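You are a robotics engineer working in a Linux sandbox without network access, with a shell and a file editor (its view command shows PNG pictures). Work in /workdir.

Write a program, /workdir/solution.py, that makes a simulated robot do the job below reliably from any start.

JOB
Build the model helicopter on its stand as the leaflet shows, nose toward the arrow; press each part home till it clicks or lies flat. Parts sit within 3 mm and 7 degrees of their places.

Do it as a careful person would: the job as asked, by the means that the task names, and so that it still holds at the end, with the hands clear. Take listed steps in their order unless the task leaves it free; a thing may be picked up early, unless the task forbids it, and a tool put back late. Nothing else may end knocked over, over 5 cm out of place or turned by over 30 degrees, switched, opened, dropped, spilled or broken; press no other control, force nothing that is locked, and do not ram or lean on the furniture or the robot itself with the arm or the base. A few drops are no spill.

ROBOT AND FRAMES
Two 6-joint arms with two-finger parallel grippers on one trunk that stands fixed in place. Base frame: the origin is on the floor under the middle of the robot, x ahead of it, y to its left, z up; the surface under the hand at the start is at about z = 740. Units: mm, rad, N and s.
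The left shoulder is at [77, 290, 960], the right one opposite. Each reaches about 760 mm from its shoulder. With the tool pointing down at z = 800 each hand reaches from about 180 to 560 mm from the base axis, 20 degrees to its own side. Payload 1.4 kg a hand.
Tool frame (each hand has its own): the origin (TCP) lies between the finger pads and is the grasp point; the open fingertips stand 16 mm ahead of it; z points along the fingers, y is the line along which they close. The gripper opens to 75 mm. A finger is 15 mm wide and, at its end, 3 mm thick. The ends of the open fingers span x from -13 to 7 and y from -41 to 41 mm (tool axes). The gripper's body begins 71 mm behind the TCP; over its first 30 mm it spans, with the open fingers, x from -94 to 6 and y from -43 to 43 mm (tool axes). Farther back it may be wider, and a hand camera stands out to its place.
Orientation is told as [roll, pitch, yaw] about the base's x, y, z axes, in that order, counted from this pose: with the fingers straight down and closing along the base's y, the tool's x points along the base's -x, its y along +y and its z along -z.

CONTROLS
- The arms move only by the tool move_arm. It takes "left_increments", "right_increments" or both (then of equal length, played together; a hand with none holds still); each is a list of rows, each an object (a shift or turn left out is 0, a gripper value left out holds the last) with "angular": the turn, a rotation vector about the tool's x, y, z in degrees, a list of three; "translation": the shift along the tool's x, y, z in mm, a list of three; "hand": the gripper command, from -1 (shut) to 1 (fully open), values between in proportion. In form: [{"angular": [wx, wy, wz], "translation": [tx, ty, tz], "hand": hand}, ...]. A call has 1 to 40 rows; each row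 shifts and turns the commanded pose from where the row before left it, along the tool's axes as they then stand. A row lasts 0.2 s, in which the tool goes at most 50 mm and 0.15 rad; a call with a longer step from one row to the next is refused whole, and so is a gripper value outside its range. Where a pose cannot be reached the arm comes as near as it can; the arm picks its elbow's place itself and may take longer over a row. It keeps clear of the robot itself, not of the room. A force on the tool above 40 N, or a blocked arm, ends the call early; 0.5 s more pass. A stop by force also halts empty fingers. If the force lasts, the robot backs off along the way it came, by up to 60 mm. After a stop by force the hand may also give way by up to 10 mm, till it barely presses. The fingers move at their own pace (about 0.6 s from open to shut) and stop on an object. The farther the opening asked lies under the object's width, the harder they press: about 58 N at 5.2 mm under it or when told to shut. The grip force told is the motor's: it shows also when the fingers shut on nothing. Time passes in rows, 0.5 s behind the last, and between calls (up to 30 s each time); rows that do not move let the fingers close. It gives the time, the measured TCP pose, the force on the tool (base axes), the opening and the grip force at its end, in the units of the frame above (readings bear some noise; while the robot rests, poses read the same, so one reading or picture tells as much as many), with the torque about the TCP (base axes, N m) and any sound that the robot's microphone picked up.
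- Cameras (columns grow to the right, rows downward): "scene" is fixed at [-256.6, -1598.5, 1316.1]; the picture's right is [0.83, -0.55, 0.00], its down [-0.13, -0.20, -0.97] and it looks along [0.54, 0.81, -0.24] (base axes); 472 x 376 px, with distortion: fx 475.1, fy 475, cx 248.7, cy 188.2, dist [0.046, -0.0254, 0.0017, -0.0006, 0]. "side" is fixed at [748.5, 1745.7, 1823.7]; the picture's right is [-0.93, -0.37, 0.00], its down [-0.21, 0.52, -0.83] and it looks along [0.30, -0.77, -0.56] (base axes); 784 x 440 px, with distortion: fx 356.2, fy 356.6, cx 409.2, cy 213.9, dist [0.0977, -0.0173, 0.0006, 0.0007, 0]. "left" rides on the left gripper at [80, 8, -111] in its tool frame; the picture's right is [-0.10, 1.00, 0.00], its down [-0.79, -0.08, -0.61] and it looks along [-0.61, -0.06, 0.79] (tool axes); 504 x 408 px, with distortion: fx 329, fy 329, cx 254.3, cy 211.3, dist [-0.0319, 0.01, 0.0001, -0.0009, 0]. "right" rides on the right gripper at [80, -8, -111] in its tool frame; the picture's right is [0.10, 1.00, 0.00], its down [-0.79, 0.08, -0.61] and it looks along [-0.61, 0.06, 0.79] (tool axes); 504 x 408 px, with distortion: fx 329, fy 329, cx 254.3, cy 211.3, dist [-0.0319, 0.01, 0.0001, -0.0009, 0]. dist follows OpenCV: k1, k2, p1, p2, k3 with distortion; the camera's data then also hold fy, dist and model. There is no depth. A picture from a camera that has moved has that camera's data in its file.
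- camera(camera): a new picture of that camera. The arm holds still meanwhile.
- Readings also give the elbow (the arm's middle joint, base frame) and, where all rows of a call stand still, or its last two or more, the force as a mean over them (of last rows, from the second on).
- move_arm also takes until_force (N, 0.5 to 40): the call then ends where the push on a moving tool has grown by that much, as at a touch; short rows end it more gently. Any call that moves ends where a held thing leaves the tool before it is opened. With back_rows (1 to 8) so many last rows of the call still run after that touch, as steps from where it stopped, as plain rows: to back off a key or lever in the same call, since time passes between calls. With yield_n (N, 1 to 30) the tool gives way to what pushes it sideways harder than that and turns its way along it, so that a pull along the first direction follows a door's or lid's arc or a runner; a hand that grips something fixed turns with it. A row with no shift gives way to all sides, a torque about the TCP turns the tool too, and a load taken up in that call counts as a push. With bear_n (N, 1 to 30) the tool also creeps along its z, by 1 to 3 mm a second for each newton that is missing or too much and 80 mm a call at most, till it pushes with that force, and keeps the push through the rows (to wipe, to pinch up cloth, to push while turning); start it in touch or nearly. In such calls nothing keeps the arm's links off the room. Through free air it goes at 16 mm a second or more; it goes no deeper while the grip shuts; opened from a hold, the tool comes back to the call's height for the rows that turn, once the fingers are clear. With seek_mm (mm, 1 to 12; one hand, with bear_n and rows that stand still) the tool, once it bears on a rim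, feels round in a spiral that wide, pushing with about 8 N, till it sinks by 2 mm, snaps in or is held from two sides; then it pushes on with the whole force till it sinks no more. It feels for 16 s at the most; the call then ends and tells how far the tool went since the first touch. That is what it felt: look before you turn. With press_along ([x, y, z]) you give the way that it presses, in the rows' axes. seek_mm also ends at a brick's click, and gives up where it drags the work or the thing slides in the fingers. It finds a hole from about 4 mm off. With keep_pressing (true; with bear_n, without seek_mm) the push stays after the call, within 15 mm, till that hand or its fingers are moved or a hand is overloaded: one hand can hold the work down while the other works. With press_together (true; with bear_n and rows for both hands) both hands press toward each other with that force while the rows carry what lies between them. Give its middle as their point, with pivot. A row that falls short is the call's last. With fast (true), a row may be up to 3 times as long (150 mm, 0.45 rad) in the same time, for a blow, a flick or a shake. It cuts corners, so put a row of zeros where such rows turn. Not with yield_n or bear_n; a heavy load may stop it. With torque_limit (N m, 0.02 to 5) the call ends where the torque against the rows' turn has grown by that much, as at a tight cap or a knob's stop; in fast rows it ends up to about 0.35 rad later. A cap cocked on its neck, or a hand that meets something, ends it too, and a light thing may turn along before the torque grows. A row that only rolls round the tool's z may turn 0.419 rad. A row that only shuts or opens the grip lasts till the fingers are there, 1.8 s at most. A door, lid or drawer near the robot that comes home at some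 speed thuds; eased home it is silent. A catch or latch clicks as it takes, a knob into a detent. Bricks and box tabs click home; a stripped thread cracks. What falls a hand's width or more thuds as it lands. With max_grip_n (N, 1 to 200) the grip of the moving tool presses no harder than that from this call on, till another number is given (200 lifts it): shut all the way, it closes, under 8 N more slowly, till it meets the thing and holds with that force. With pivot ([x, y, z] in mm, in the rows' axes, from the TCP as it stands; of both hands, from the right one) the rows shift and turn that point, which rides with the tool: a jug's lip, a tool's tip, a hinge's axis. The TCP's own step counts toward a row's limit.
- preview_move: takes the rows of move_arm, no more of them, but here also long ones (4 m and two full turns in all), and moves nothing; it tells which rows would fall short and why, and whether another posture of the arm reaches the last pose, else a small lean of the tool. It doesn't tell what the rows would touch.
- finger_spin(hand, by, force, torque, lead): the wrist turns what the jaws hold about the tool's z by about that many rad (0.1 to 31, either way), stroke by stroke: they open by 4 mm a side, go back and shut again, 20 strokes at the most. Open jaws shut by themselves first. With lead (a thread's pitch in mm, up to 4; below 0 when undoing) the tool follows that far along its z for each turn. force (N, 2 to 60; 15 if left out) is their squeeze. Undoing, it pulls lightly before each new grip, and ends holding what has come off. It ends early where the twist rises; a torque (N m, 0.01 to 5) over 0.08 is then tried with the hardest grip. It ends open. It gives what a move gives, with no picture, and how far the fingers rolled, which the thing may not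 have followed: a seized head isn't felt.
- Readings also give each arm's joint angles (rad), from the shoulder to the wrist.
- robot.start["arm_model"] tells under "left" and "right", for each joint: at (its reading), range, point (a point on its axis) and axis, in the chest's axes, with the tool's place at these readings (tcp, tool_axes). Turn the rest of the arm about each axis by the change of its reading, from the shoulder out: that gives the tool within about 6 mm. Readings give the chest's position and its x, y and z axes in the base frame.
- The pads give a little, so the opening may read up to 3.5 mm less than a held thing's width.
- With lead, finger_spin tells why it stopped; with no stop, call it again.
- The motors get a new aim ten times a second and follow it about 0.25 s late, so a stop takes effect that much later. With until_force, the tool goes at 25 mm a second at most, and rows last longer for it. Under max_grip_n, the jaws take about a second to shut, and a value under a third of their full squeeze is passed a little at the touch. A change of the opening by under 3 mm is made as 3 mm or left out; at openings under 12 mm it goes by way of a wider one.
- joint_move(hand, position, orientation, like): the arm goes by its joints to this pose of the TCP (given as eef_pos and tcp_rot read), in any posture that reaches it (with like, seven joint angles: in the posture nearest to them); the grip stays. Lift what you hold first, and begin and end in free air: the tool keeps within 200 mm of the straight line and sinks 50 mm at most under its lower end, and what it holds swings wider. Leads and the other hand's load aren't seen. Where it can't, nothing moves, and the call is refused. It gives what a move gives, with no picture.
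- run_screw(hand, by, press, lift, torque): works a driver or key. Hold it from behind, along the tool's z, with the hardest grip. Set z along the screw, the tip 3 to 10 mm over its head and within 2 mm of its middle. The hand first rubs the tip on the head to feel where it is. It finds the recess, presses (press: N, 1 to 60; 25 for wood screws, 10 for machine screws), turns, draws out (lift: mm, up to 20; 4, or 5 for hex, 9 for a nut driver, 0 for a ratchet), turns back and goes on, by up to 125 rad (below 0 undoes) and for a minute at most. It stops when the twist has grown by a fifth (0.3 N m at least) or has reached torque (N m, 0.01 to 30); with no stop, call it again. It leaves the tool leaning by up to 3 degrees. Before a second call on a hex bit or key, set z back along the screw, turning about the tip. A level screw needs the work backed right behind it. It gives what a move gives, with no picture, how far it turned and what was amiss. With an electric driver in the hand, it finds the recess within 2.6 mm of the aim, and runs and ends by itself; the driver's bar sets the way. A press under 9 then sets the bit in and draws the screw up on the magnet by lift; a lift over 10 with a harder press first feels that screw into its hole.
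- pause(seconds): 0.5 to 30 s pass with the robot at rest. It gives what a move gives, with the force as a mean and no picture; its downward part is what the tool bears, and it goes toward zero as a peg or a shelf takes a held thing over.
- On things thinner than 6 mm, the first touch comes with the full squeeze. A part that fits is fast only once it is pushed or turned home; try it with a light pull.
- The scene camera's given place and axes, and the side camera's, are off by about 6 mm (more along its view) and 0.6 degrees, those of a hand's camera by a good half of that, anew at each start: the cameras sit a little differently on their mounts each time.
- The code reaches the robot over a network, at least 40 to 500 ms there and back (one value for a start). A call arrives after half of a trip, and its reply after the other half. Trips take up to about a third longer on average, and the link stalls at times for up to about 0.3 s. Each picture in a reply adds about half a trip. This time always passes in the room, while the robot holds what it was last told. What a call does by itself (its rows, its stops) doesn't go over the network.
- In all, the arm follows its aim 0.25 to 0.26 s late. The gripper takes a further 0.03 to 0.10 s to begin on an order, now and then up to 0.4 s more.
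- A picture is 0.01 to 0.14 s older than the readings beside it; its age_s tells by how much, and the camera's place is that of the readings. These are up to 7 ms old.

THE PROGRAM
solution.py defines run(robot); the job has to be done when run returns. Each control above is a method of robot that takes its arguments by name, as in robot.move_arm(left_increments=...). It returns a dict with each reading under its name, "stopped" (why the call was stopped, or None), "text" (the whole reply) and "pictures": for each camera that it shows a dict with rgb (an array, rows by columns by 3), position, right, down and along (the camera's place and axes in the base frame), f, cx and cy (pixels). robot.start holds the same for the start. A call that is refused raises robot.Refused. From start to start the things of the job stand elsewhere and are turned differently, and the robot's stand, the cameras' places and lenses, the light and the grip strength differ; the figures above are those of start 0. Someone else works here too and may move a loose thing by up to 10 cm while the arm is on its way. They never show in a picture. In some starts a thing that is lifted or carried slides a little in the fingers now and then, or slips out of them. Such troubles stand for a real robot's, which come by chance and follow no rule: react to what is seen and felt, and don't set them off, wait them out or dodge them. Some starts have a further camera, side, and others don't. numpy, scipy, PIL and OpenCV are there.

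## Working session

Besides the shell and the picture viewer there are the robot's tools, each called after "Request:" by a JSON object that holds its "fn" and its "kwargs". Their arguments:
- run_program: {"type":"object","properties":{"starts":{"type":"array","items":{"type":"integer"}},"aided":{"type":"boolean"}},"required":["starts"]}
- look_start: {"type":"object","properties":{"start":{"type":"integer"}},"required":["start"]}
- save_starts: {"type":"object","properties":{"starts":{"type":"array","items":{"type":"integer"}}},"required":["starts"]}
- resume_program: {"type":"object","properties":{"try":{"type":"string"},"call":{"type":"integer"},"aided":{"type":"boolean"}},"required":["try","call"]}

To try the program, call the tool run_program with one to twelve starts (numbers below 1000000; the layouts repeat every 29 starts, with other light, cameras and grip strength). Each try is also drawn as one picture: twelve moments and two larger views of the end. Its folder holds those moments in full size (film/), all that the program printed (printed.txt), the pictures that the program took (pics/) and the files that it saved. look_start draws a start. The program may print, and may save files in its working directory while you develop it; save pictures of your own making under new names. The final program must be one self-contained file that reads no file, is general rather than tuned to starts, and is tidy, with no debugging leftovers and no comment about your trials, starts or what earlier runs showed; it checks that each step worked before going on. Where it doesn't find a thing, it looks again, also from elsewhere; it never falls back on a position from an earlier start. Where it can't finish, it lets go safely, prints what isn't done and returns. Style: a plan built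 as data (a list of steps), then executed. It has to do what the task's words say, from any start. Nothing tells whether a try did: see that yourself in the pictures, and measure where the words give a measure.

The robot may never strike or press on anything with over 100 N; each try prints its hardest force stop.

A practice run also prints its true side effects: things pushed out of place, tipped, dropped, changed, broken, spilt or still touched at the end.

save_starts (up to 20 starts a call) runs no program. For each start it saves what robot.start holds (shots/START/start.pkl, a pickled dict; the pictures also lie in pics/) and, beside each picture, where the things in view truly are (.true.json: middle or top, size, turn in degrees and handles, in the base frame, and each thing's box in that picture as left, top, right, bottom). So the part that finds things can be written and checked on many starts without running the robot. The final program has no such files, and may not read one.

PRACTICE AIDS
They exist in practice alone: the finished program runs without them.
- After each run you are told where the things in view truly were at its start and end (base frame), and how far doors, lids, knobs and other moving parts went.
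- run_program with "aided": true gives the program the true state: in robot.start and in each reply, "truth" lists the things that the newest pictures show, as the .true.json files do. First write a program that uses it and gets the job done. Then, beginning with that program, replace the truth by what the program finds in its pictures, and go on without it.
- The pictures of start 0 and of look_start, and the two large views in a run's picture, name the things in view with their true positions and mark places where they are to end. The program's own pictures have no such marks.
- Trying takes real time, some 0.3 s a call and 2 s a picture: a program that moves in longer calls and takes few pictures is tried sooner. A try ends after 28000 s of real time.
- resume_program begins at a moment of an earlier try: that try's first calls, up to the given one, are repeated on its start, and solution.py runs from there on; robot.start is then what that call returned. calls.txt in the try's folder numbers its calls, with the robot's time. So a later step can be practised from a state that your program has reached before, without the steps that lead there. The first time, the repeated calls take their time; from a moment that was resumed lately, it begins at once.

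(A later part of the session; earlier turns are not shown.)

View /workdir/v/a.png

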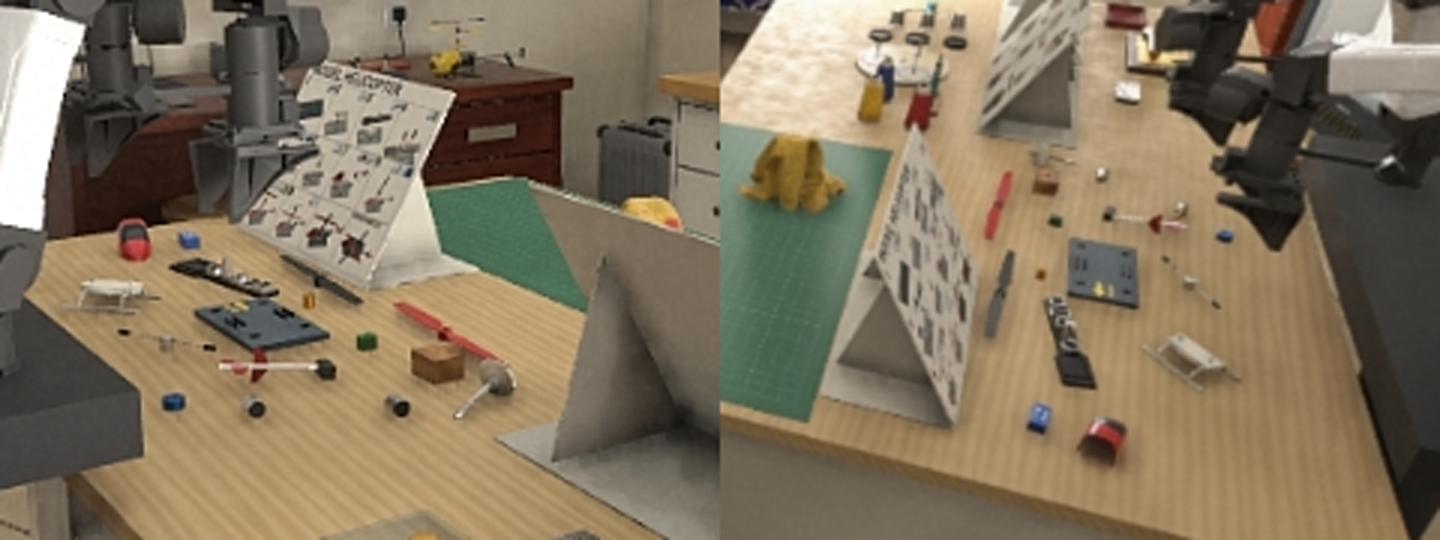

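Request:
{"fn": "run_program", "kwargs": {"starts": [0]}}

```text
start 0: the program ran to its end; ended at 10 s after 17 calls; force stops 0; side effects: none; picture: runs/004_start0/film.png
truly, at the start (base frame, mm): building stand middle [475.0, -10.0, 749.0], turned -90.0 degrees; flight battery middle [559.0, 420.0, 749.0], turned -98.0 degrees; swashplate middle [281.0, -204.0, 746.0], turned 137.0 degrees; lower rotor middle [628.0, 119.0, 747.0], turned -93.0 degrees; rotor spacer middle [568.0, 37.0, 749.0], turned -140.0 degrees; upper rotor middle [649.0, -174.0, 747.0], turned -93.0 degrees; landing gear middle [357.0, 197.0, 757.0], turned 132.0 degrees; helicopter frame middle [526.0, 211.0, 758.0], turned -80.0 degrees; motor middle [346.0, -267.0, 749.0], turned 82.0 degrees; motor middle [475.0, -350.0, 749.0], turned 86.0 degrees; main shaft middle [566.0, -383.0, 756.0], turned 164.0 degrees; receiver middle [551.0, -151.0, 749.0], turned 91.0 degrees; tail boom middle [410.0, -190.0, 757.0], turned 169.0 degrees; canopy middle [473.0, 423.0, 761.0], turned 73.0 degrees; flybar middle [346.0, -20.0, 749.0], turned 119.0 degrees; shaft block middle [572.0, -280.0, 755.0], turned -90.0 degrees
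truly, at the end (base frame, mm): building stand middle [475.0, -10.0, 749.0], turned -90.0 degrees; flight battery middle [559.0, 420.0, 749.0], turned -98.0 degrees; swashplate middle [281.0, -204.0, 746.0], turned 137.0 degrees; lower rotor middle [628.0, 119.0, 747.0], turned -93.0 degrees; rotor spacer middle [568.0, 37.0, 749.0], turned -140.0 degrees; upper rotor middle [649.0, -174.0, 747.0], turned -93.0 degrees; landing gear middle [357.0, 197.0, 757.0], turned 132.0 degrees; helicopter frame middle [526.0, 211.0, 758.0], turned -80.0 degrees; motor middle [346.0, -267.0, 749.0], turned 82.0 degrees; motor middle [475.0, -350.0, 749.0], turned 86.0 degrees; main shaft middle [566.0, -383.0, 756.0], turned 164.0 degrees; receiver middle [551.0, -151.0, 749.0], turned 91.0 degrees; tail boom middle [410.0, -190.0, 757.0], turned 169.0 degrees; canopy middle [473.0, 423.0, 761.0], turned 73.0 degrees; flybar middle [346.0, -20.0, 749.0], turned 119.0 degrees; helicopter leaflet middle [761.0, 270.0, 873.0], turned -90.0 degrees
.1]
chest axes: [[1.0, 0.0, 0.0], [0.0, 1.0, 0.0], [0.0, 0.0, 1.0]]
taken
left [580, 300, 900] [0, -1.0, 0] -> [578.5, 300.1, 900.9] [0.0, -0.998, 0.004] 2.3
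left [580, 200, 900] [0, -1.0, 0] -> [580.0, 198.1, 901.3] [-0.001, -1.004, -0.005] 3.4
left [580, 100, 900] [0, -1.0, 0] -> [578.3, 96.8, 901.6] [-0.005, -1.002, -0.005] 4.4
left [580, 100, 980] [0, -1.0, 0] -> [579.9, 97.9, 979.0] [0.0, -0.998, -0.009] 5.4
left [580, 200, 980] [0, -1.0, 0] -> [581.5, 202.1, 978.4] [0.003, -0.995, 0.005] 6.4
left [580, 300, 980] [0, -1.0, 0] -> [580.7, 301.4, 977.2] [0.0, -0.991, 0.005] 7.5
time: 8.4
left_eef_pos: [565.9, 300.4, 992.9]
left_tcp_rot: [0.0, -1.001, 0.003]
left_contact_force: [2.2, 0.2, -0.6]
left_wrist_torque: [-0.01, -0.01, 0.0]
left_gripper_width: 74.9
left_grasp_force: 0.0
left_joint angles: [0.0, 0.236, 0.0, 1.805, 0.099, 1.574, 0.002]
left_elbow: [141.8, 299.8, 1217.1]
right_eef_pos: [348.7, -185.8, 956.7]
right_tcp_rot: [0.005, 0.0, -0.002]
right_contact_force: [-0.3, 0.0, 0.5]
right_wrist_torque: [-0.05, -0.02, 0.0]
right_gripper_width: 74.9
right_grasp_force: 0.1
right_joint angles: [0.328, 0.305, 0.0, 1.564, 1.271, 1.566, 0.33]
right_elbow: [154.0, -267.9, 1212.1]
left joints allow a turn about the tool's z of: [2.094, -2.094]
chest position: [-0.1, 0.1, 960.1]
chest axes: [[1.0, 0.0, 0.0], [0.0, 1.0, 0.0], [0.0, 0.0, 1.0]] []
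{'stopped': None, 'text': 'left hand would fall short: row 2 (row 2: the arm is stretched; short by 104.0 mm and 0.0 rad; no clear posture reaches the last pose from here)', 'left hand would fall short': 'row 2 (row 2: the arm is stretched; short by 104.0 mm and 0.0 rad; no clear posture reaches the last pose from here)', 'pictures': {}}
time: 9.5
left_eef_pos: [565.9, 300.6, 992.3]
left_tcp_rot: [0.0, -1.0, 0.004]
left_contact_force: [1.3, -1.0, 0.8]
left_mean force: [0.8, 0.23, 0.04]
left_wrist_torque: [0.03, -0.02, 0.01]
left_gripper_width: 74.9
left_grasp_force: 0.1
left_joint angles: [0.0, 0.236, 0.0, 1.806, 0.098, 1.574, 0.002]
left_elbow: [141.8, 299.8, 1217.1]
right_eef_pos: [348.8, -186.0, 956.7]
right_tcp_rot: [0.005, 0.0, -0.004]
right_contact_force: [-0.6, 0.0, 0.1]
right_mean force: [0.08, 0.21, 0.11]
right_wrist_torque: [-0.02, 0.0, 0.01]
right_gripper_width: 74.9
right_grasp_force: 0.0
right_joint angles: [0.326, 0.305, 0.0, 1.564, 1.271, 1.566, 0.33]
right_elbow: [154.0, -267.9, 1212.1]
chest position: [-0.1, 0.1, 960.1]
chest axes: [[1.0, 0.0, 0.0], [0.0, 1.0, 0.0], [0.0, 0.0, 1.0]]
['Refused', 'start']
```

```bash
cd /workdir; ls -R runs/004_start0; cat runs/004_start0/calls.txt; python3 -c "
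import cv2,numpy as np,glob
fs=sorted(glob.glob('runs/004_start0/pics/*left.png'))
print(fs)
ims=[cv2.imread(f)[::-1,::-1] for f in fs[-6:]]
cv2.imwrite('v/a.png',np.vstack([np.hstack(ims[:3]),np.hstack(ims[3:])]))
"
```

```text
runs/004_start0:
calls.txt
film
film.png
pics
printed.txt
solution.py

runs/004_start0/film:
00_0s.png
01_0s.png
02_0s.png
03_5s.png
04_5s.png
05_5s.png
06_5s.png
07_5s.png
08_5s.png
09_10s.png
10_10s.png
11_10s.png

runs/004_start0/pics:
000_left.json
000_left.png
000_right.json
000_right.png
000_scene.json
000_scene.png
000_side.json
000_side.png
002_left.json
002_left.png
004_left.json
004_left.png
006_left.json
006_left.png
008_left.json
008_left.png
011_left.json
011_left.png
013_left.json
013_left.png
015_left.json
015_left.png
1 1.2 s joint_move
2 1.3 s camera
3 2.3 s joint_move
4 2.4 s camera
5 3.4 s joint_move
6 3.4 s camera
7 4.4 s joint_move
8 4.5 s camera
9 5.4 s joint_move
10 5.5 s camera
11 6.4 s joint_move
12 6.5 s camera
13 7.5 s joint_move
14 7.5 s camera
15 8.4 s move_arm
16 8.4 s preview_move
17 9.5 s pause
['runs/004_start0/pics/000_left.png', 'runs/004_start0/pics/002_left.png', 'runs/004_start0/pics/004_left.png', 'runs/004_start0/pics/006_left.png', 'runs/004_start0/pics/008_left.png', 'runs/004_start0/pics/011_left.png', 'runs/004_start0/pics/013_left.png', 'runs/004_start0/pics/015_left.png']
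```

View /workdir/v/a.png

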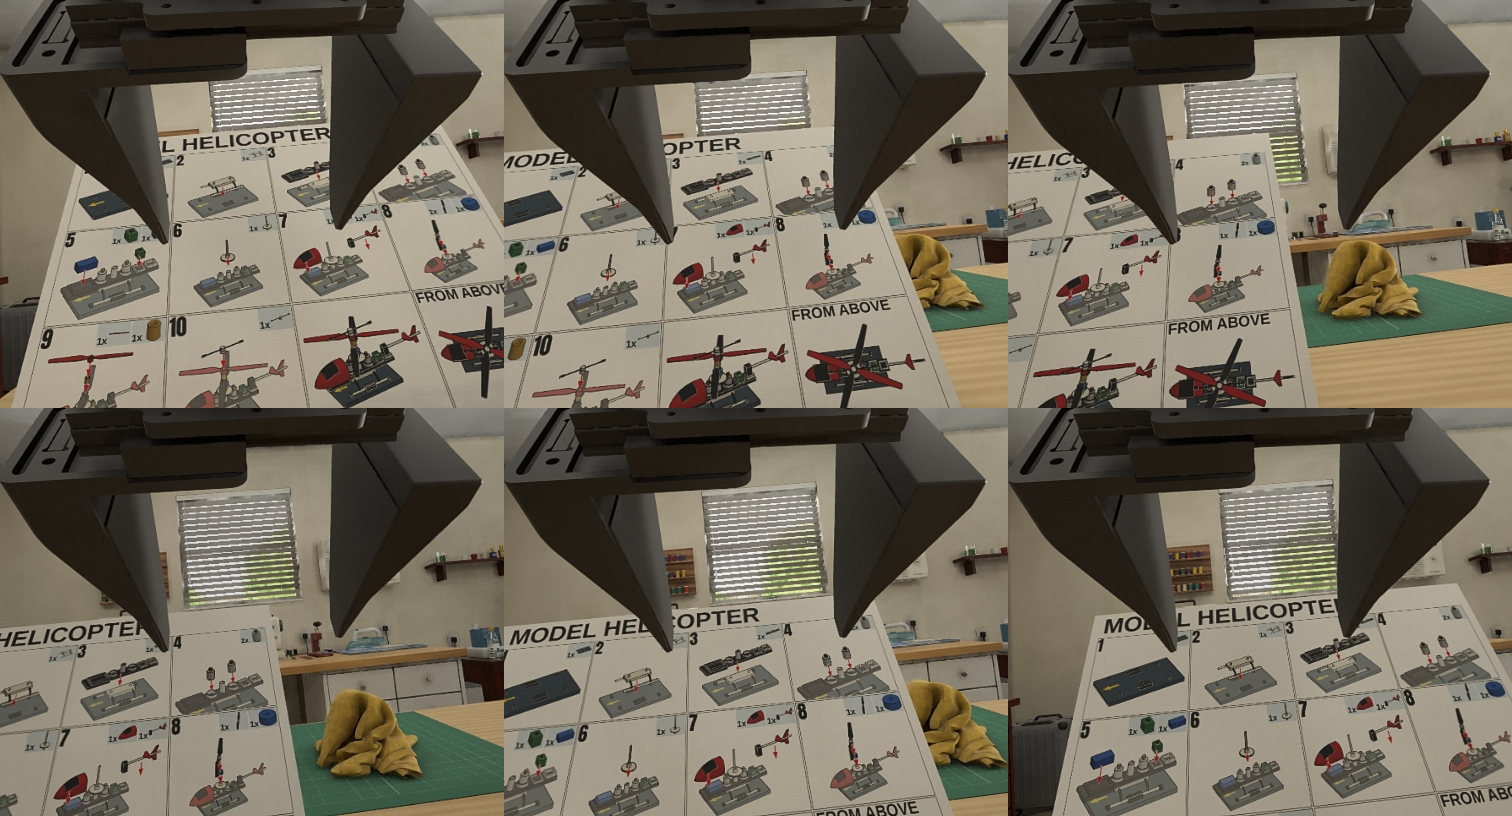

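View /workdir/runs/004_start0/film.png

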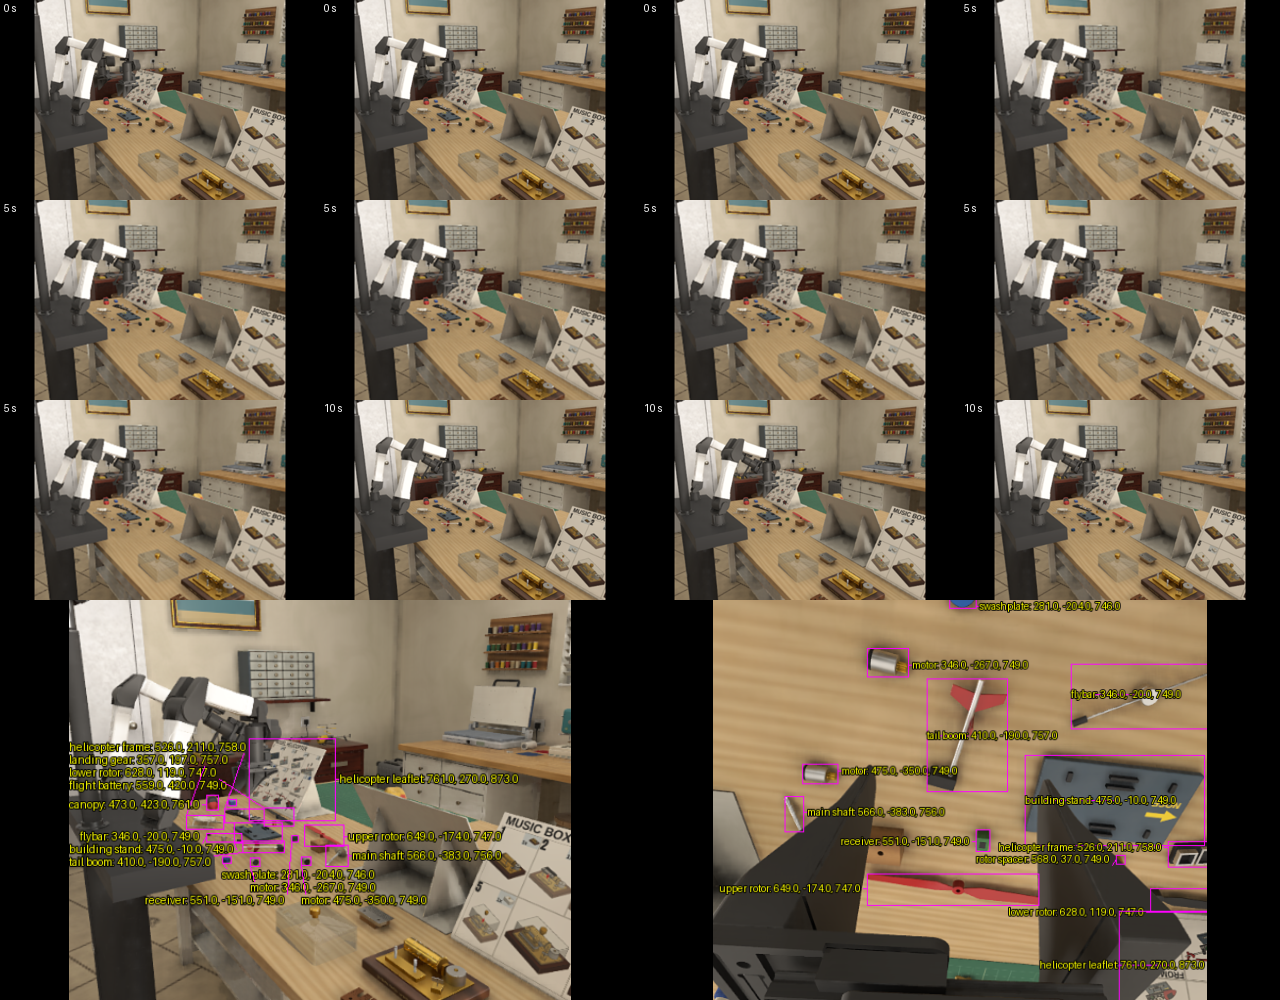

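```bash
cd /workdir; cat > tl.py <<'E'
import json,cv2,numpy as np,glob
def load(f):
    d=json.load(open(f[:-4]+'.json')); d['rgb']=cv2.imread(f)[:,:,::-1].copy()
    for k in ('position','right','down','along','dist'): d[k]=np.array(d[k],float)
    return d
def ray(c,uv):
    K=np.array([[c['f'],0,c['cx']],[0,c['fy'],c['cy']],[0,0,1]])
    p=cv2.undistortPoints(np.array(uv,float).reshape(-1,1,2),K,c['dist']).reshape(-1,2)
    return p[:,:1]*c['right']+p[:,1:]*c['down']+c['along']
def proj(c,P):
    K=np.array([[c['f'],0,c['cx']],[0,c['fy'],c['cy']],[0,0,1]])
    Q=(np.asarray(P,float).reshape(-1,3)-c['position'])@np.array([c['right'],c['down'],c['along']]).T
    x=Q[:,0]/Q[:,2];y=Q[:,1]/Q[:,2];r2=x*x+y*y;k1,k2,p1,p2,k3=c['dist']
    g=1+k1*r2+k2*r2*r2
    return np.stack([c['f']*(x*g+2*p1*x*y+p2*(r2+2*x*x))+c['cx'],c['fy']*(y*g+p1*(r2+2*y*y)+2*p2*x*y)+c['cy']],1)
def tri(obs):
    A=np.zeros((3,3));b=np.zeros(3)
    for c,uv in obs:
        d=ray(c,uv)[0];d/=np.linalg.norm(d);M=np.eye(3)-np.outer(d,d);A+=M;b+=M@c['position']
    return np.linalg.solve(A,b)
def mont(ims,n):
    ims=list(ims)
    while len(ims)%n: ims.append(np.zeros_like(ims[0]))
    return np.vstack([np.hstack(ims[i:i+n]) for i in range(0,len(ims),n)])
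E
python3 -c "
from tl import *
d='runs/004_start0/pics/'
c=[load(d+f'{i:03d}_left.png') for i in (4,6,8,11,13,15)]
fl=lambda x,y:(503-x,407-y)
print('8',tri([(c[0],fl(386,213)),(c[1],fl(780-504,224)),(c[2],fl(1175-1008,233)),(c[3],fl(176,728-408)),(c[4],fl(802-504,712-408))]))
print('4',tri([(c[1],fl(768-504,157)),(c[2],fl(1179-1008,165)),(c[3],fl(178,643-408)),(c[4],fl(787-504,632-408))]))
print('6',tri([(c[0],fl(176,231)),(c[1],fl(563-504,244)),(c[4],fl(583-504,733-408)),(c[5],fl(1196-1008,720-408))]))
print('10',tri([(c[0],fl(178,327)),(c[1],fl(543-504,345))]))
"
cat > solution.py <<'E'
import numpy as np
from scipy.spatial.transform import Rotation as Ro
R0=np.diag([-1.,1,-1])
def run(robot):
    def jm(h,p,o):
        try:
            r=robot.joint_move(hand=h,position=[float(x) for x in p],orientation=o)
            print(h,np.round(p),o,'->',r[h+'_eef_pos'],r[h+'_tcp_rot'],r['time'],r['stopped'])
            return r
        except robot.Refused as e: print('refused',p,o,e)
    jm('left',[520,260,950],[0,-1.0,0])
    for z in (965,890,815):
        for y in (380,300,220,145):
            x=XX(z)
            jm('left',[x-45,y,z+12],[0,-1.0,0]); robot.camera(camera='left')
    jm('left',[520,260,950],[0,-1.0,0])
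E
```

```text
8 [748.31604186 160.78941253 892.50490567]
4 [793.68915524 160.62688036 965.32386669]
6 [753.13223643 358.83283954 891.68796172]
10 [706.96112395 356.72594234 817.21604497]
```

```bash
cd /workdir; cat > solution.py <<'E'
import numpy as np
from scipy.spatial.transform import Rotation as Ro
R0=np.diag([-1.,1,-1])
def run(robot):
    def jm(h,p,o):
        try:
            r=robot.joint_move(hand=h,position=[float(x) for x in p],orientation=o)
            print(h,np.round(p),o,'->',r[h+'_eef_pos'],r[h+'_tcp_rot'],r['time'],r['stopped'])
            return r
        except robot.Refused as e: print('refused',p,o,e)
    jm('left',[520,260,1000],[0,-0.7,0])
    R=Ro.from_euler('xyz',[0,-0.68,0]).as_matrix()@R0
    ys=[411,312,213,114]
    for z in (935,861,790):
        for y in ys:
            c=np.array([751+0.6*(z-892),y,z])+175*np.array([-0.85,0,0.52])
            jm('left',c-R@[80,8,-111],[0,-0.68,0]); robot.camera(camera='left')
        ys=ys[::-1]
    jm('left',[520,260,950],[0,-0.7,0])
E
```

```text
(no output)
```

Request:
{"fn": "run_program", "kwargs": {"starts": [0]}}

```text
start 0: the program ran to its end; ended at 8 s after 26 calls; force stops 0; side effects: none; picture: runs/005_start0/film.png
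truly, at the start (base frame, mm): building stand middle [475.0, -10.0, 749.0], turned -90.0 degrees; flight battery middle [559.0, 420.0, 749.0], turned -98.0 degrees; swashplate middle [281.0, -204.0, 746.0], turned 137.0 degrees; lower rotor middle [628.0, 119.0, 747.0], turned -93.0 degrees; rotor spacer middle [568.0, 37.0, 749.0], turned -140.0 degrees; upper rotor middle [649.0, -174.0, 747.0], turned -93.0 degrees; landing gear middle [357.0, 197.0, 757.0], turned 132.0 degrees; helicopter frame middle [526.0, 211.0, 758.0], turned -80.0 degrees; motor middle [346.0, -267.0, 749.0], turned 82.0 degrees; motor middle [475.0, -350.0, 749.0], turned 86.0 degrees; main shaft middle [566.0, -383.0, 756.0], turned 164.0 degrees; receiver middle [551.0, -151.0, 749.0], turned 91.0 degrees; tail boom middle [410.0, -190.0, 757.0], turned 169.0 degrees; canopy middle [473.0, 423.0, 761.0], turned 73.0 degrees; flybar middle [346.0, -20.0, 749.0], turned 119.0 degrees; shaft block middle [572.0, -280.0, 755.0], turned -90.0 degrees
truly, at the end (base frame, mm): building stand middle [475.0, -10.0, 749.0], turned -90.0 degrees; flight battery middle [559.0, 420.0, 749.0], turned -98.0 degrees; swashplate middle [281.0, -204.0, 746.0], turned 137.0 degrees; lower rotor middle [628.0, 119.0, 747.0], turned -93.0 degrees; rotor spacer middle [568.0, 37.0, 749.0], turned -140.0 degrees; upper rotor middle [649.0, -174.0, 747.0], turned -93.0 degrees; landing gear middle [357.0, 197.0, 757.0], turned 132.0 degrees; helicopter frame middle [526.0, 211.0, 758.0], turned -80.0 degrees; motor middle [346.0, -267.0, 749.0], turned 82.0 degrees; motor middle [475.0, -350.0, 749.0], turned 86.0 degrees; main shaft middle [566.0, -383.0, 756.0], turned 164.0 degrees; receiver middle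 [551.0, -151.0, 749.0], turned 91.0 degrees; tail boom middle [410.0, -190.0, 757.0], turned 169.0 degrees; canopy middle [473.0, 423.0, 761.0], turned 73.0 degrees; flybar middle [346.0, -20.0, 749.0], turned 119.0 degrees; helicopter leaflet middle [761.0, 270.0, 873.0], turned -90.0 degrees
left [ 520  260 1000] [0, -0.7, 0] -> [520.3, 260.7, 999.2] [-0.007, -0.698, 0.009] 1.1 None
refused [760.05184317 403.         989.99287014] [0, -0.68, 0] it found no way there; nothing moved
refused [760.05184317 304.         989.99287014] [0, -0.68, 0] it found no way there; nothing moved
refused [760.05184317 205.         989.99287014] [0, -0.68, 0] it found no way there; nothing moved
refused [760.05184317 106.         989.99287014] [0, -0.68, 0] it found no way there; nothing moved
refused [715.65184317 106.         915.99287014] [0, -0.68, 0] it found no way there; nothing moved
refused [715.65184317 205.         915.99287014] [0, -0.68, 0] it found no way there; nothing moved
refused [715.65184317 304.         915.99287014] [0, -0.68, 0] it found no way there; nothing moved
refused [715.65184317 403.         915.99287014] [0, -0.68, 0] it found no way there; nothing moved
left [673. 403. 845.] [0, -0.68, 0] -> [671.1, 403.9, 840.4] [0.0, -0.672, 0.009] 3.8 None
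left [673. 304. 845.] [0, -0.68, 0] -> [673.3, 296.9, 840.7] [-0.001, -0.672, -0.016] 4.8 None
left [673. 205. 845.] [0, -0.68, 0] -> [673.7, 198.1, 850.1] [-0.004, -0.693, -0.012] 5.8 None
refused [673.05184317 106.         844.99287014] [0, -0.68, 0] it found no way there; nothing moved
left [520 260 950] [0, -0.7, 0] -> [521.0, 259.1, 947.3] [0.007, -0.693, -0.002] 7.5 None
```

```bash
cd /workdir; cat > solution.py <<'E'
import numpy as np
from scipy.spatial.transform import Rotation as Ro
R0=np.diag([-1.,1,-1])
def run(robot):
    def jm(h,p,o):
        try:
            r=robot.joint_move(hand=h,position=[float(x) for x in p],orientation=o)
            return r
        except robot.Refused as e: print('refused',p,o,e)
    jm('left',[520,260,1000],[0,-0.7,0])
    ys=[405,312,213,125]
    for z,pt,d in ((935,-1.05,190),(861,-1.05,175),(790,-0.8,180)):
        R=Ro.from_euler('xyz',[0,pt,0]).as_matrix()@R0
        a=-pt+0.3
        for y in ys:
          for dd in (0,15,30,50):
            c=np.array([751+0.6*(z-892),y,z])-(d+dd)*np.array([np.sin(a),0,-np.cos(a)])
            if jm('left',c-R@[80,8,-111],[0,pt,0]): robot.camera(camera='left'); break
        ys=ys[::-1]
    jm('left',[520,260,950],[0,-0.7,0])
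E
```

```text
(no output)
```

Request:
{"fn": "run_program", "kwargs": {"starts": [0]}}

```text
start 0: the program ran to its end; ended at 15 s after 27 calls; force stops 0; side effects: none; picture: runs/006_start0/film.png
truly, at the start (base frame, mm): building stand middle [475.0, -10.0, 749.0], turned -90.0 degrees; flight battery middle [559.0, 420.0, 749.0], turned -98.0 degrees; swashplate middle [281.0, -204.0, 746.0], turned 137.0 degrees; lower rotor middle [628.0, 119.0, 747.0], turned -93.0 degrees; rotor spacer middle [568.0, 37.0, 749.0], turned -140.0 degrees; upper rotor middle [649.0, -174.0, 747.0], turned -93.0 degrees; landing gear middle [357.0, 197.0, 757.0], turned 132.0 degrees; helicopter frame middle [526.0, 211.0, 758.0], turned -80.0 degrees; motor middle [346.0, -267.0, 749.0], turned 82.0 degrees; motor middle [475.0, -350.0, 749.0], turned 86.0 degrees; main shaft middle [566.0, -383.0, 756.0], turned 164.0 degrees; receiver middle [551.0, -151.0, 749.0], turned 91.0 degrees; tail boom middle [410.0, -190.0, 757.0], turned 169.0 degrees; canopy middle [473.0, 423.0, 761.0], turned 73.0 degrees; flybar middle [346.0, -20.0, 749.0], turned 119.0 degrees; shaft block middle [572.0, -280.0, 755.0], turned -90.0 degrees
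truly, at the end (base frame, mm): building stand middle [475.0, -10.0, 749.0], turned -90.0 degrees; flight battery middle [559.0, 420.0, 749.0], turned -98.0 degrees; swashplate middle [281.0, -204.0, 746.0], turned 137.0 degrees; lower rotor middle [628.0, 119.0, 747.0], turned -93.0 degrees; rotor spacer middle [568.0, 37.0, 749.0], turned -140.0 degrees; upper rotor middle [649.0, -174.0, 747.0], turned -93.0 degrees; landing gear middle [357.0, 197.0, 757.0], turned 132.0 degrees; helicopter frame middle [526.0, 211.0, 758.0], turned -80.0 degrees; motor middle [346.0, -267.0, 749.0], turned 82.0 degrees; motor middle [475.0, -350.0, 749.0], turned 86.0 degrees; main shaft middle [566.0, -383.0, 756.0], turned 164.0 degrees; receiver middle [551.0, -151.0, 749.0], turned 91.0 degrees; tail boom middle [410.0, -190.0, 757.0], turned 169.0 degrees; canopy middle [473.0, 423.0, 761.0], turned 73.0 degrees; flybar middle [346.0, -20.0, 749.0], turned 119.0 degrees; helicopter leaflet middle [761.0, 270.0, 873.0], turned -90.0 degrees
refused [727.50222389 117.         990.77474228] [0, -1.05, 0] it found no way there; nothing moved
```

```bash
cd /workdir; python3 -c "
from tl import *
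fs=sorted(glob.glob('runs/006_start0/pics/*left.png'))[1:]
print(len(fs))
P=[(y,z) for z,ys in ((935,[411,312,213,114]),(861,[114,213,312,411]),(790,[411,312,213,114])) for y in ys]
out={}
for f,(y,z) in zip(fs,P):
    c=load(f)
    u,v=np.meshgrid(np.linspace(-58,58,500),np.linspace(-50,50,430))
    Q=np.array([751+0.6*(z-892),y,z])+u[...,None]*np.array([0,-1,0])-v[...,None]*np.array([.52,0,.85])
    m=proj(c,Q).reshape(430,500,2).astype(np.float32)
    out[(-z,-y)]=cv2.convertScaleAbs(cv2.remap(c['rgb'][:,:,::-1],m[...,0],m[...,1],cv2.INTER_LANCZOS4),alpha=1.4)
o=[out[k] for k in sorted(out)]
cv2.imwrite('v/a.png',mont(o[:6],3));cv2.imwrite('v/b.png',mont(o[6:],3))
"
```

```text
12
```

View /workdir/v/a.png

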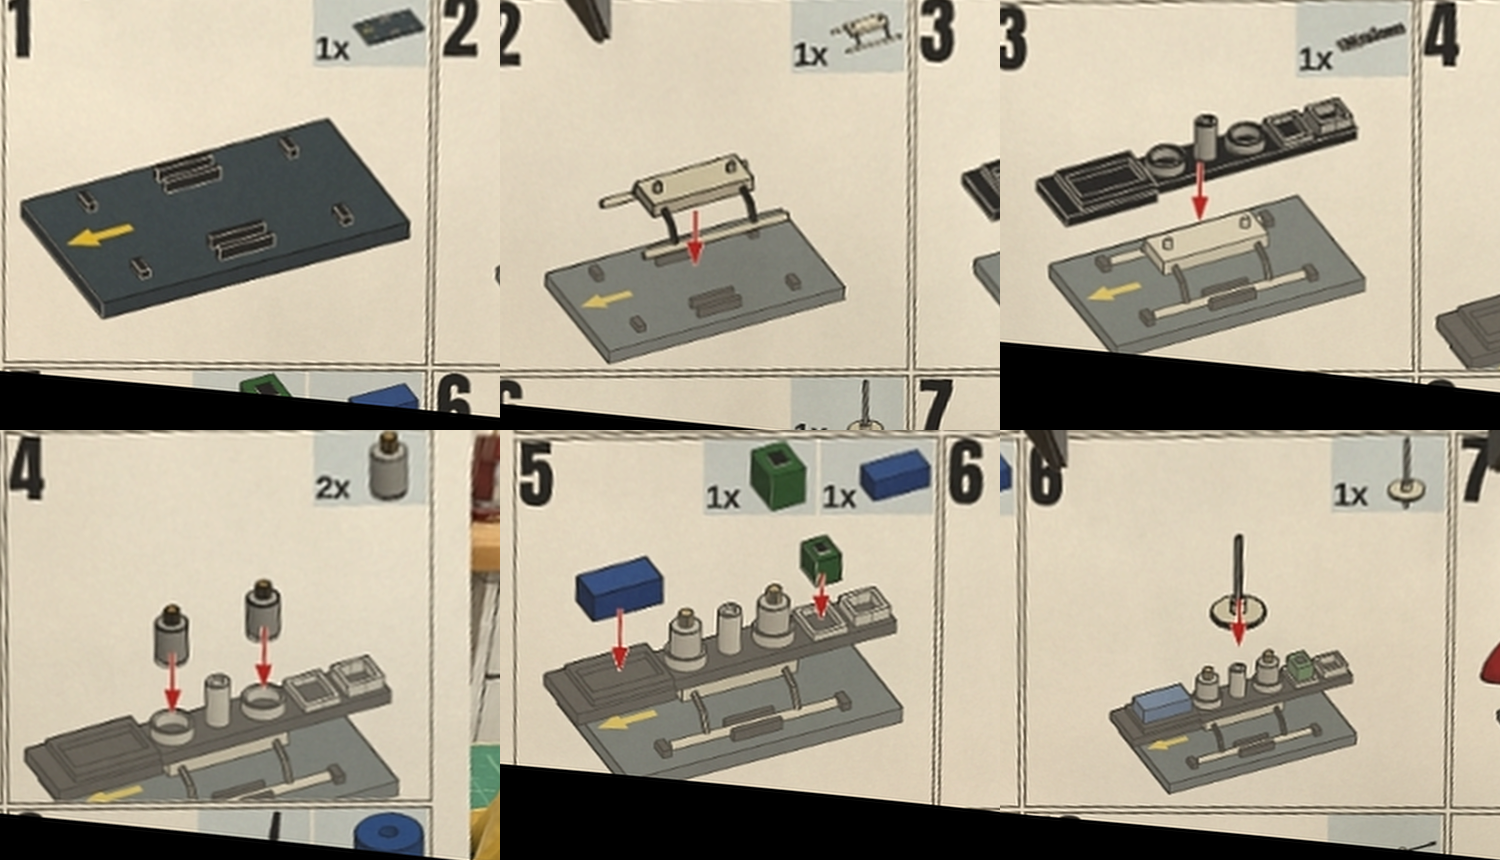

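View /workdir/v/b.png

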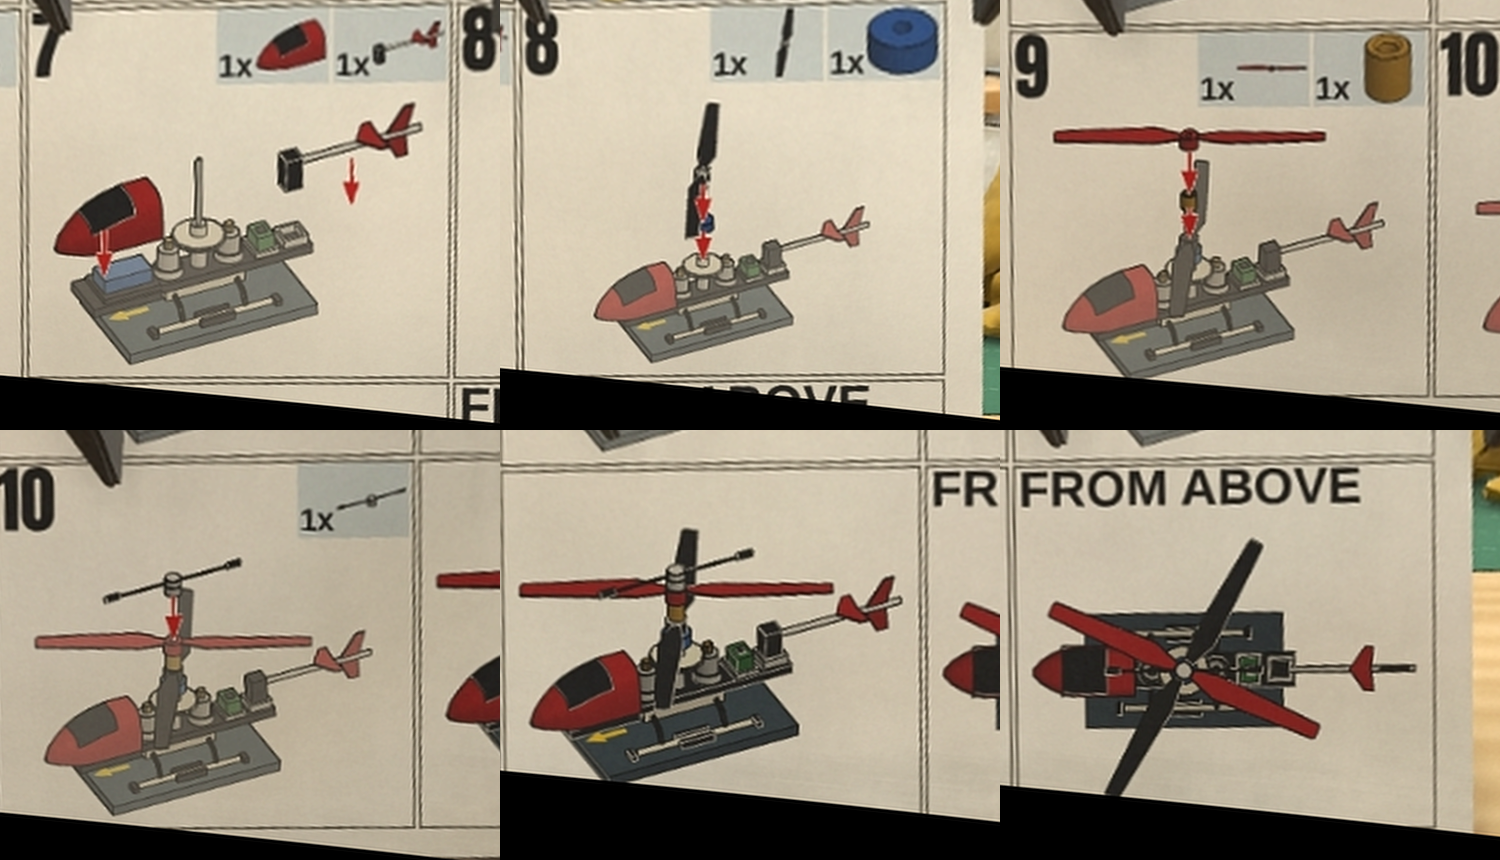

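```bash
cd /workdir
python3 - <<'E'
import pickle,numpy as np
from scipy.spatial.transform import Rotation as Ro
np.set_printoptions(precision=2,suppress=True,linewidth=150)
for s in (0,1,2,9,14):
  d=pickle.load(open(f'shots/{s}/start.pkl','rb'))
  for h in ('left','right'):
    m=d['arm_model'][h]
    q0=np.array([0,0,0,np.pi/2,np.pi/2,np.pi/2,0])
    T=np.eye(4);pts=[];ax=[]
    for i in (0,1,3,4,5,6):
        a=np.array(m['axis'][i]);p=np.array(m['point'][i])
        pts.append(T[:3,:3]@p+T[:3,3]);ax.append(T[:3,:3]@a)
        R=Ro.from_rotvec(a/np.linalg.norm(a)*(q0[i]-m['at'][i])).as_matrix()
        M=np.eye(4);M[:3,:3]=R;M[:3,3]=p-R@p;T=T@M
    if s==0: print(np.array(ax).ravel())
    print(s,h,np.array(pts).ravel(),T[:3,:3]@m['tcp']+T[:3,3],d['chest position'])
    if s==0:print((T[:3,:3]@np.array(m['tool_axes']).T).round(4).tolist())
    c=d['pictures'][h];R=Ro.from_euler('xyz',d[h+'_tcp_rot']).as_matrix()@np.diag([-1.,1,-1])
    print('     cam',R.T@(c['position']-d[h+'_eef_pos']),(R.T@c['along']).round(4).tolist(),c['f'],c['cx'],c['cy'],c['dist'].tolist(),c['rgb'].shape)
E
python3 -c "
from tl import *
ims=[cv2.resize(cv2.imread(f'shots/{s}/pics/000_{h}.png'),None,fx=.6,fy=.6,interpolation=cv2.INTER_AREA) for s in (2,5,9,12,13,20,21,23,25,27) for h in ('right','left')]
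ims=[cv2.resize(i,(302,245)) for i in ims]
cv2.imwrite('v/a.png',mont(ims,5))"
```

```text
[ 0.  0. -1.  0.  1.  0.  0.  1.  0.  0.  1.  0.  1. -0. -0.  0. -0.  1.]
0 left [ 60.   300.   -40.9   79.95 300.     0.    80.   299.99 264.03 325.04 299.96 323.99 364.55 299.97 249.98 324.97 299.95 214.69] [280.97 300.    83.72] [-0.1, 0.1, 960.1]
[[-1.0, 0.0001, -0.0001], [0.0001, 1.0, 0.0], [0.0001, 0.0, -1.0]]
     cam [  79.74    8.4  -110.58] [-0.6097, -0.0602, 0.7903] 329.0 254.3 211.3 [-0.0319, 0.01, 0.0001, -0.0009, 0.0] (408, 504, 3)
[ 0.  0.  1. -0.  1.  0. -0.  1.  0. -0.  1.  0. -1. -0. -0.  0. -0. -1.]
0 right [  60.   -300.    -40.9    79.99 -299.92   -0.     80.02 -300.03  263.99  324.97 -300.01  324.02  364.53 -299.98  250.03  325.01 -299.95  214.72] [ 281.03 -300.04   83.65] [-0.1, 0.1, 960.1]
[[-1.0, -0.0, 0.0001], [-0.0, 1.0, -0.0], [-0.0001, -0.0, -1.0]]
     cam [  81.19   -7.92 -112.34] [-0.6102, 0.0583, 0.7901] 329.0 254.3 211.3 [-0.0319, 0.01, 0.0001, -0.0009, 0.0] (408, 504, 3)
1 left [ 60.   300.   -40.9   80.01 300.02   0.    80.07 299.96 263.99 325.07 299.99 323.98 364.53 300.06 249.97 324.98 300.03 214.68] [280.99 300.02  83.73] [0.1, 0.2, 959.9]
     cam [  79.86    8.16 -110.94] [-0.6083, -0.0605, 0.7914] 329.0 254.3 211.3 [-0.0319, 0.01, 0.0001, -0.0009, 0.0] (408, 504, 3)
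1 right [  60.   -300.    -40.9    80.   -300.01   -0.     79.97 -299.96  263.97  325.   -299.97  324.05  364.46 -300.03  250.    324.97 -300.04  214.74] [ 281.05 -299.99   83.78] [0.1, 0.2, 959.9]
     cam [  80.96   -8.11 -111.87] [-0.6082, 0.059, 0.7915] 329.0 254.3 211.3 [-0.0319, 0.01, 0.0001, -0.0009, 0.0] (408, 504, 3)
2 left [ 60.   300.   -40.9   79.99 299.96   0.    80.01 300.01 264.04 325.06 299.97 323.98 364.51 299.96 249.95 325.   300.02 214.68] [280.93 299.95  83.7 ] [-0.2, 0.0, 959.9]
     cam [  80.85    8.15 -110.73] [-0.6094, -0.0599, 0.7906] 329.0 254.3 211.3 [-0.0319, 0.01, 0.0001, -0.0009, 0.0] (408, 504, 3)
2 right [  60.   -300.    -40.9    80.03 -300.01    0.     80.04 -300.01  263.99  325.03 -300.02  324.    364.47 -300.02  250.02  325.02 -299.99  214.7 ] [ 281.03 -300.06   83.72] [-0.2, 0.0, 959.9]
     cam [  80.     -7.74 -112.24] [-0.6099, 0.0586, 0.7905] 329.0 254.3 211.3 [-0.0319, 0.01, 0.0001, -0.0009, 0.0] (408, 504, 3)
9 left [ 60.   300.   -40.9   79.98 300.01   0.    80.01 300.02 263.98 325.05 299.93 323.99 364.56 300.   249.99 324.98 300.03 214.69] [281.04 299.96  83.66] [0.0, 0.1, 960.1]
     cam [  80.88    7.6  -110.7 ] [-0.6092, -0.0606, 0.7907] 329.0 254.3 211.3 [-0.0319, 0.01, 0.0001, -0.0009, 0.0] (408, 504, 3)
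9 right [  60.   -300.    -40.9    79.95 -299.96    0.     79.97 -299.92  264.05  324.97 -299.97  324.06  364.48 -300.03  249.98  325.05 -299.97  214.76] [ 281.01 -299.97   83.69] [0.0, 0.1, 960.1]
     cam [  79.81   -7.59 -112.37] [-0.609, 0.0607, 0.7908] 329.0 254.3 211.3 [-0.0319, 0.01, 0.0001, -0.0009, 0.0] (408, 504, 3)
14 left [ 60.   300.   -40.9   80.01 299.95   0.    79.97 299.97 263.99 324.98 299.94 323.99 364.52 299.98 250.01 325.04 299.98 214.69] [280.96 300.02  83.68] [0.0, -0.0, 960.1]
     cam [  80.02    7.26 -110.75] [-0.61, -0.0585, 0.7903] 329.0 254.3 211.3 [-0.0319, 0.01, 0.0001, -0.0009, 0.0] (408, 504, 3)
14 right [  60.   -300.    -40.9    79.96 -299.98    0.     79.99 -299.99  264.05  325.04 -299.93  324.03  364.5  -299.96  250.04  325.03 -299.97  214.73] [ 280.96 -299.91   83.68] [0.0, -0.0, 960.1]
     cam [  80.71   -7.58 -112.17] [-0.611, 0.0598, 0.7893] 329.0 254.3 211.3 [-0.0319, 0.01, 0.0001, -0.0009, 0.0] (408, 504, 3)
```

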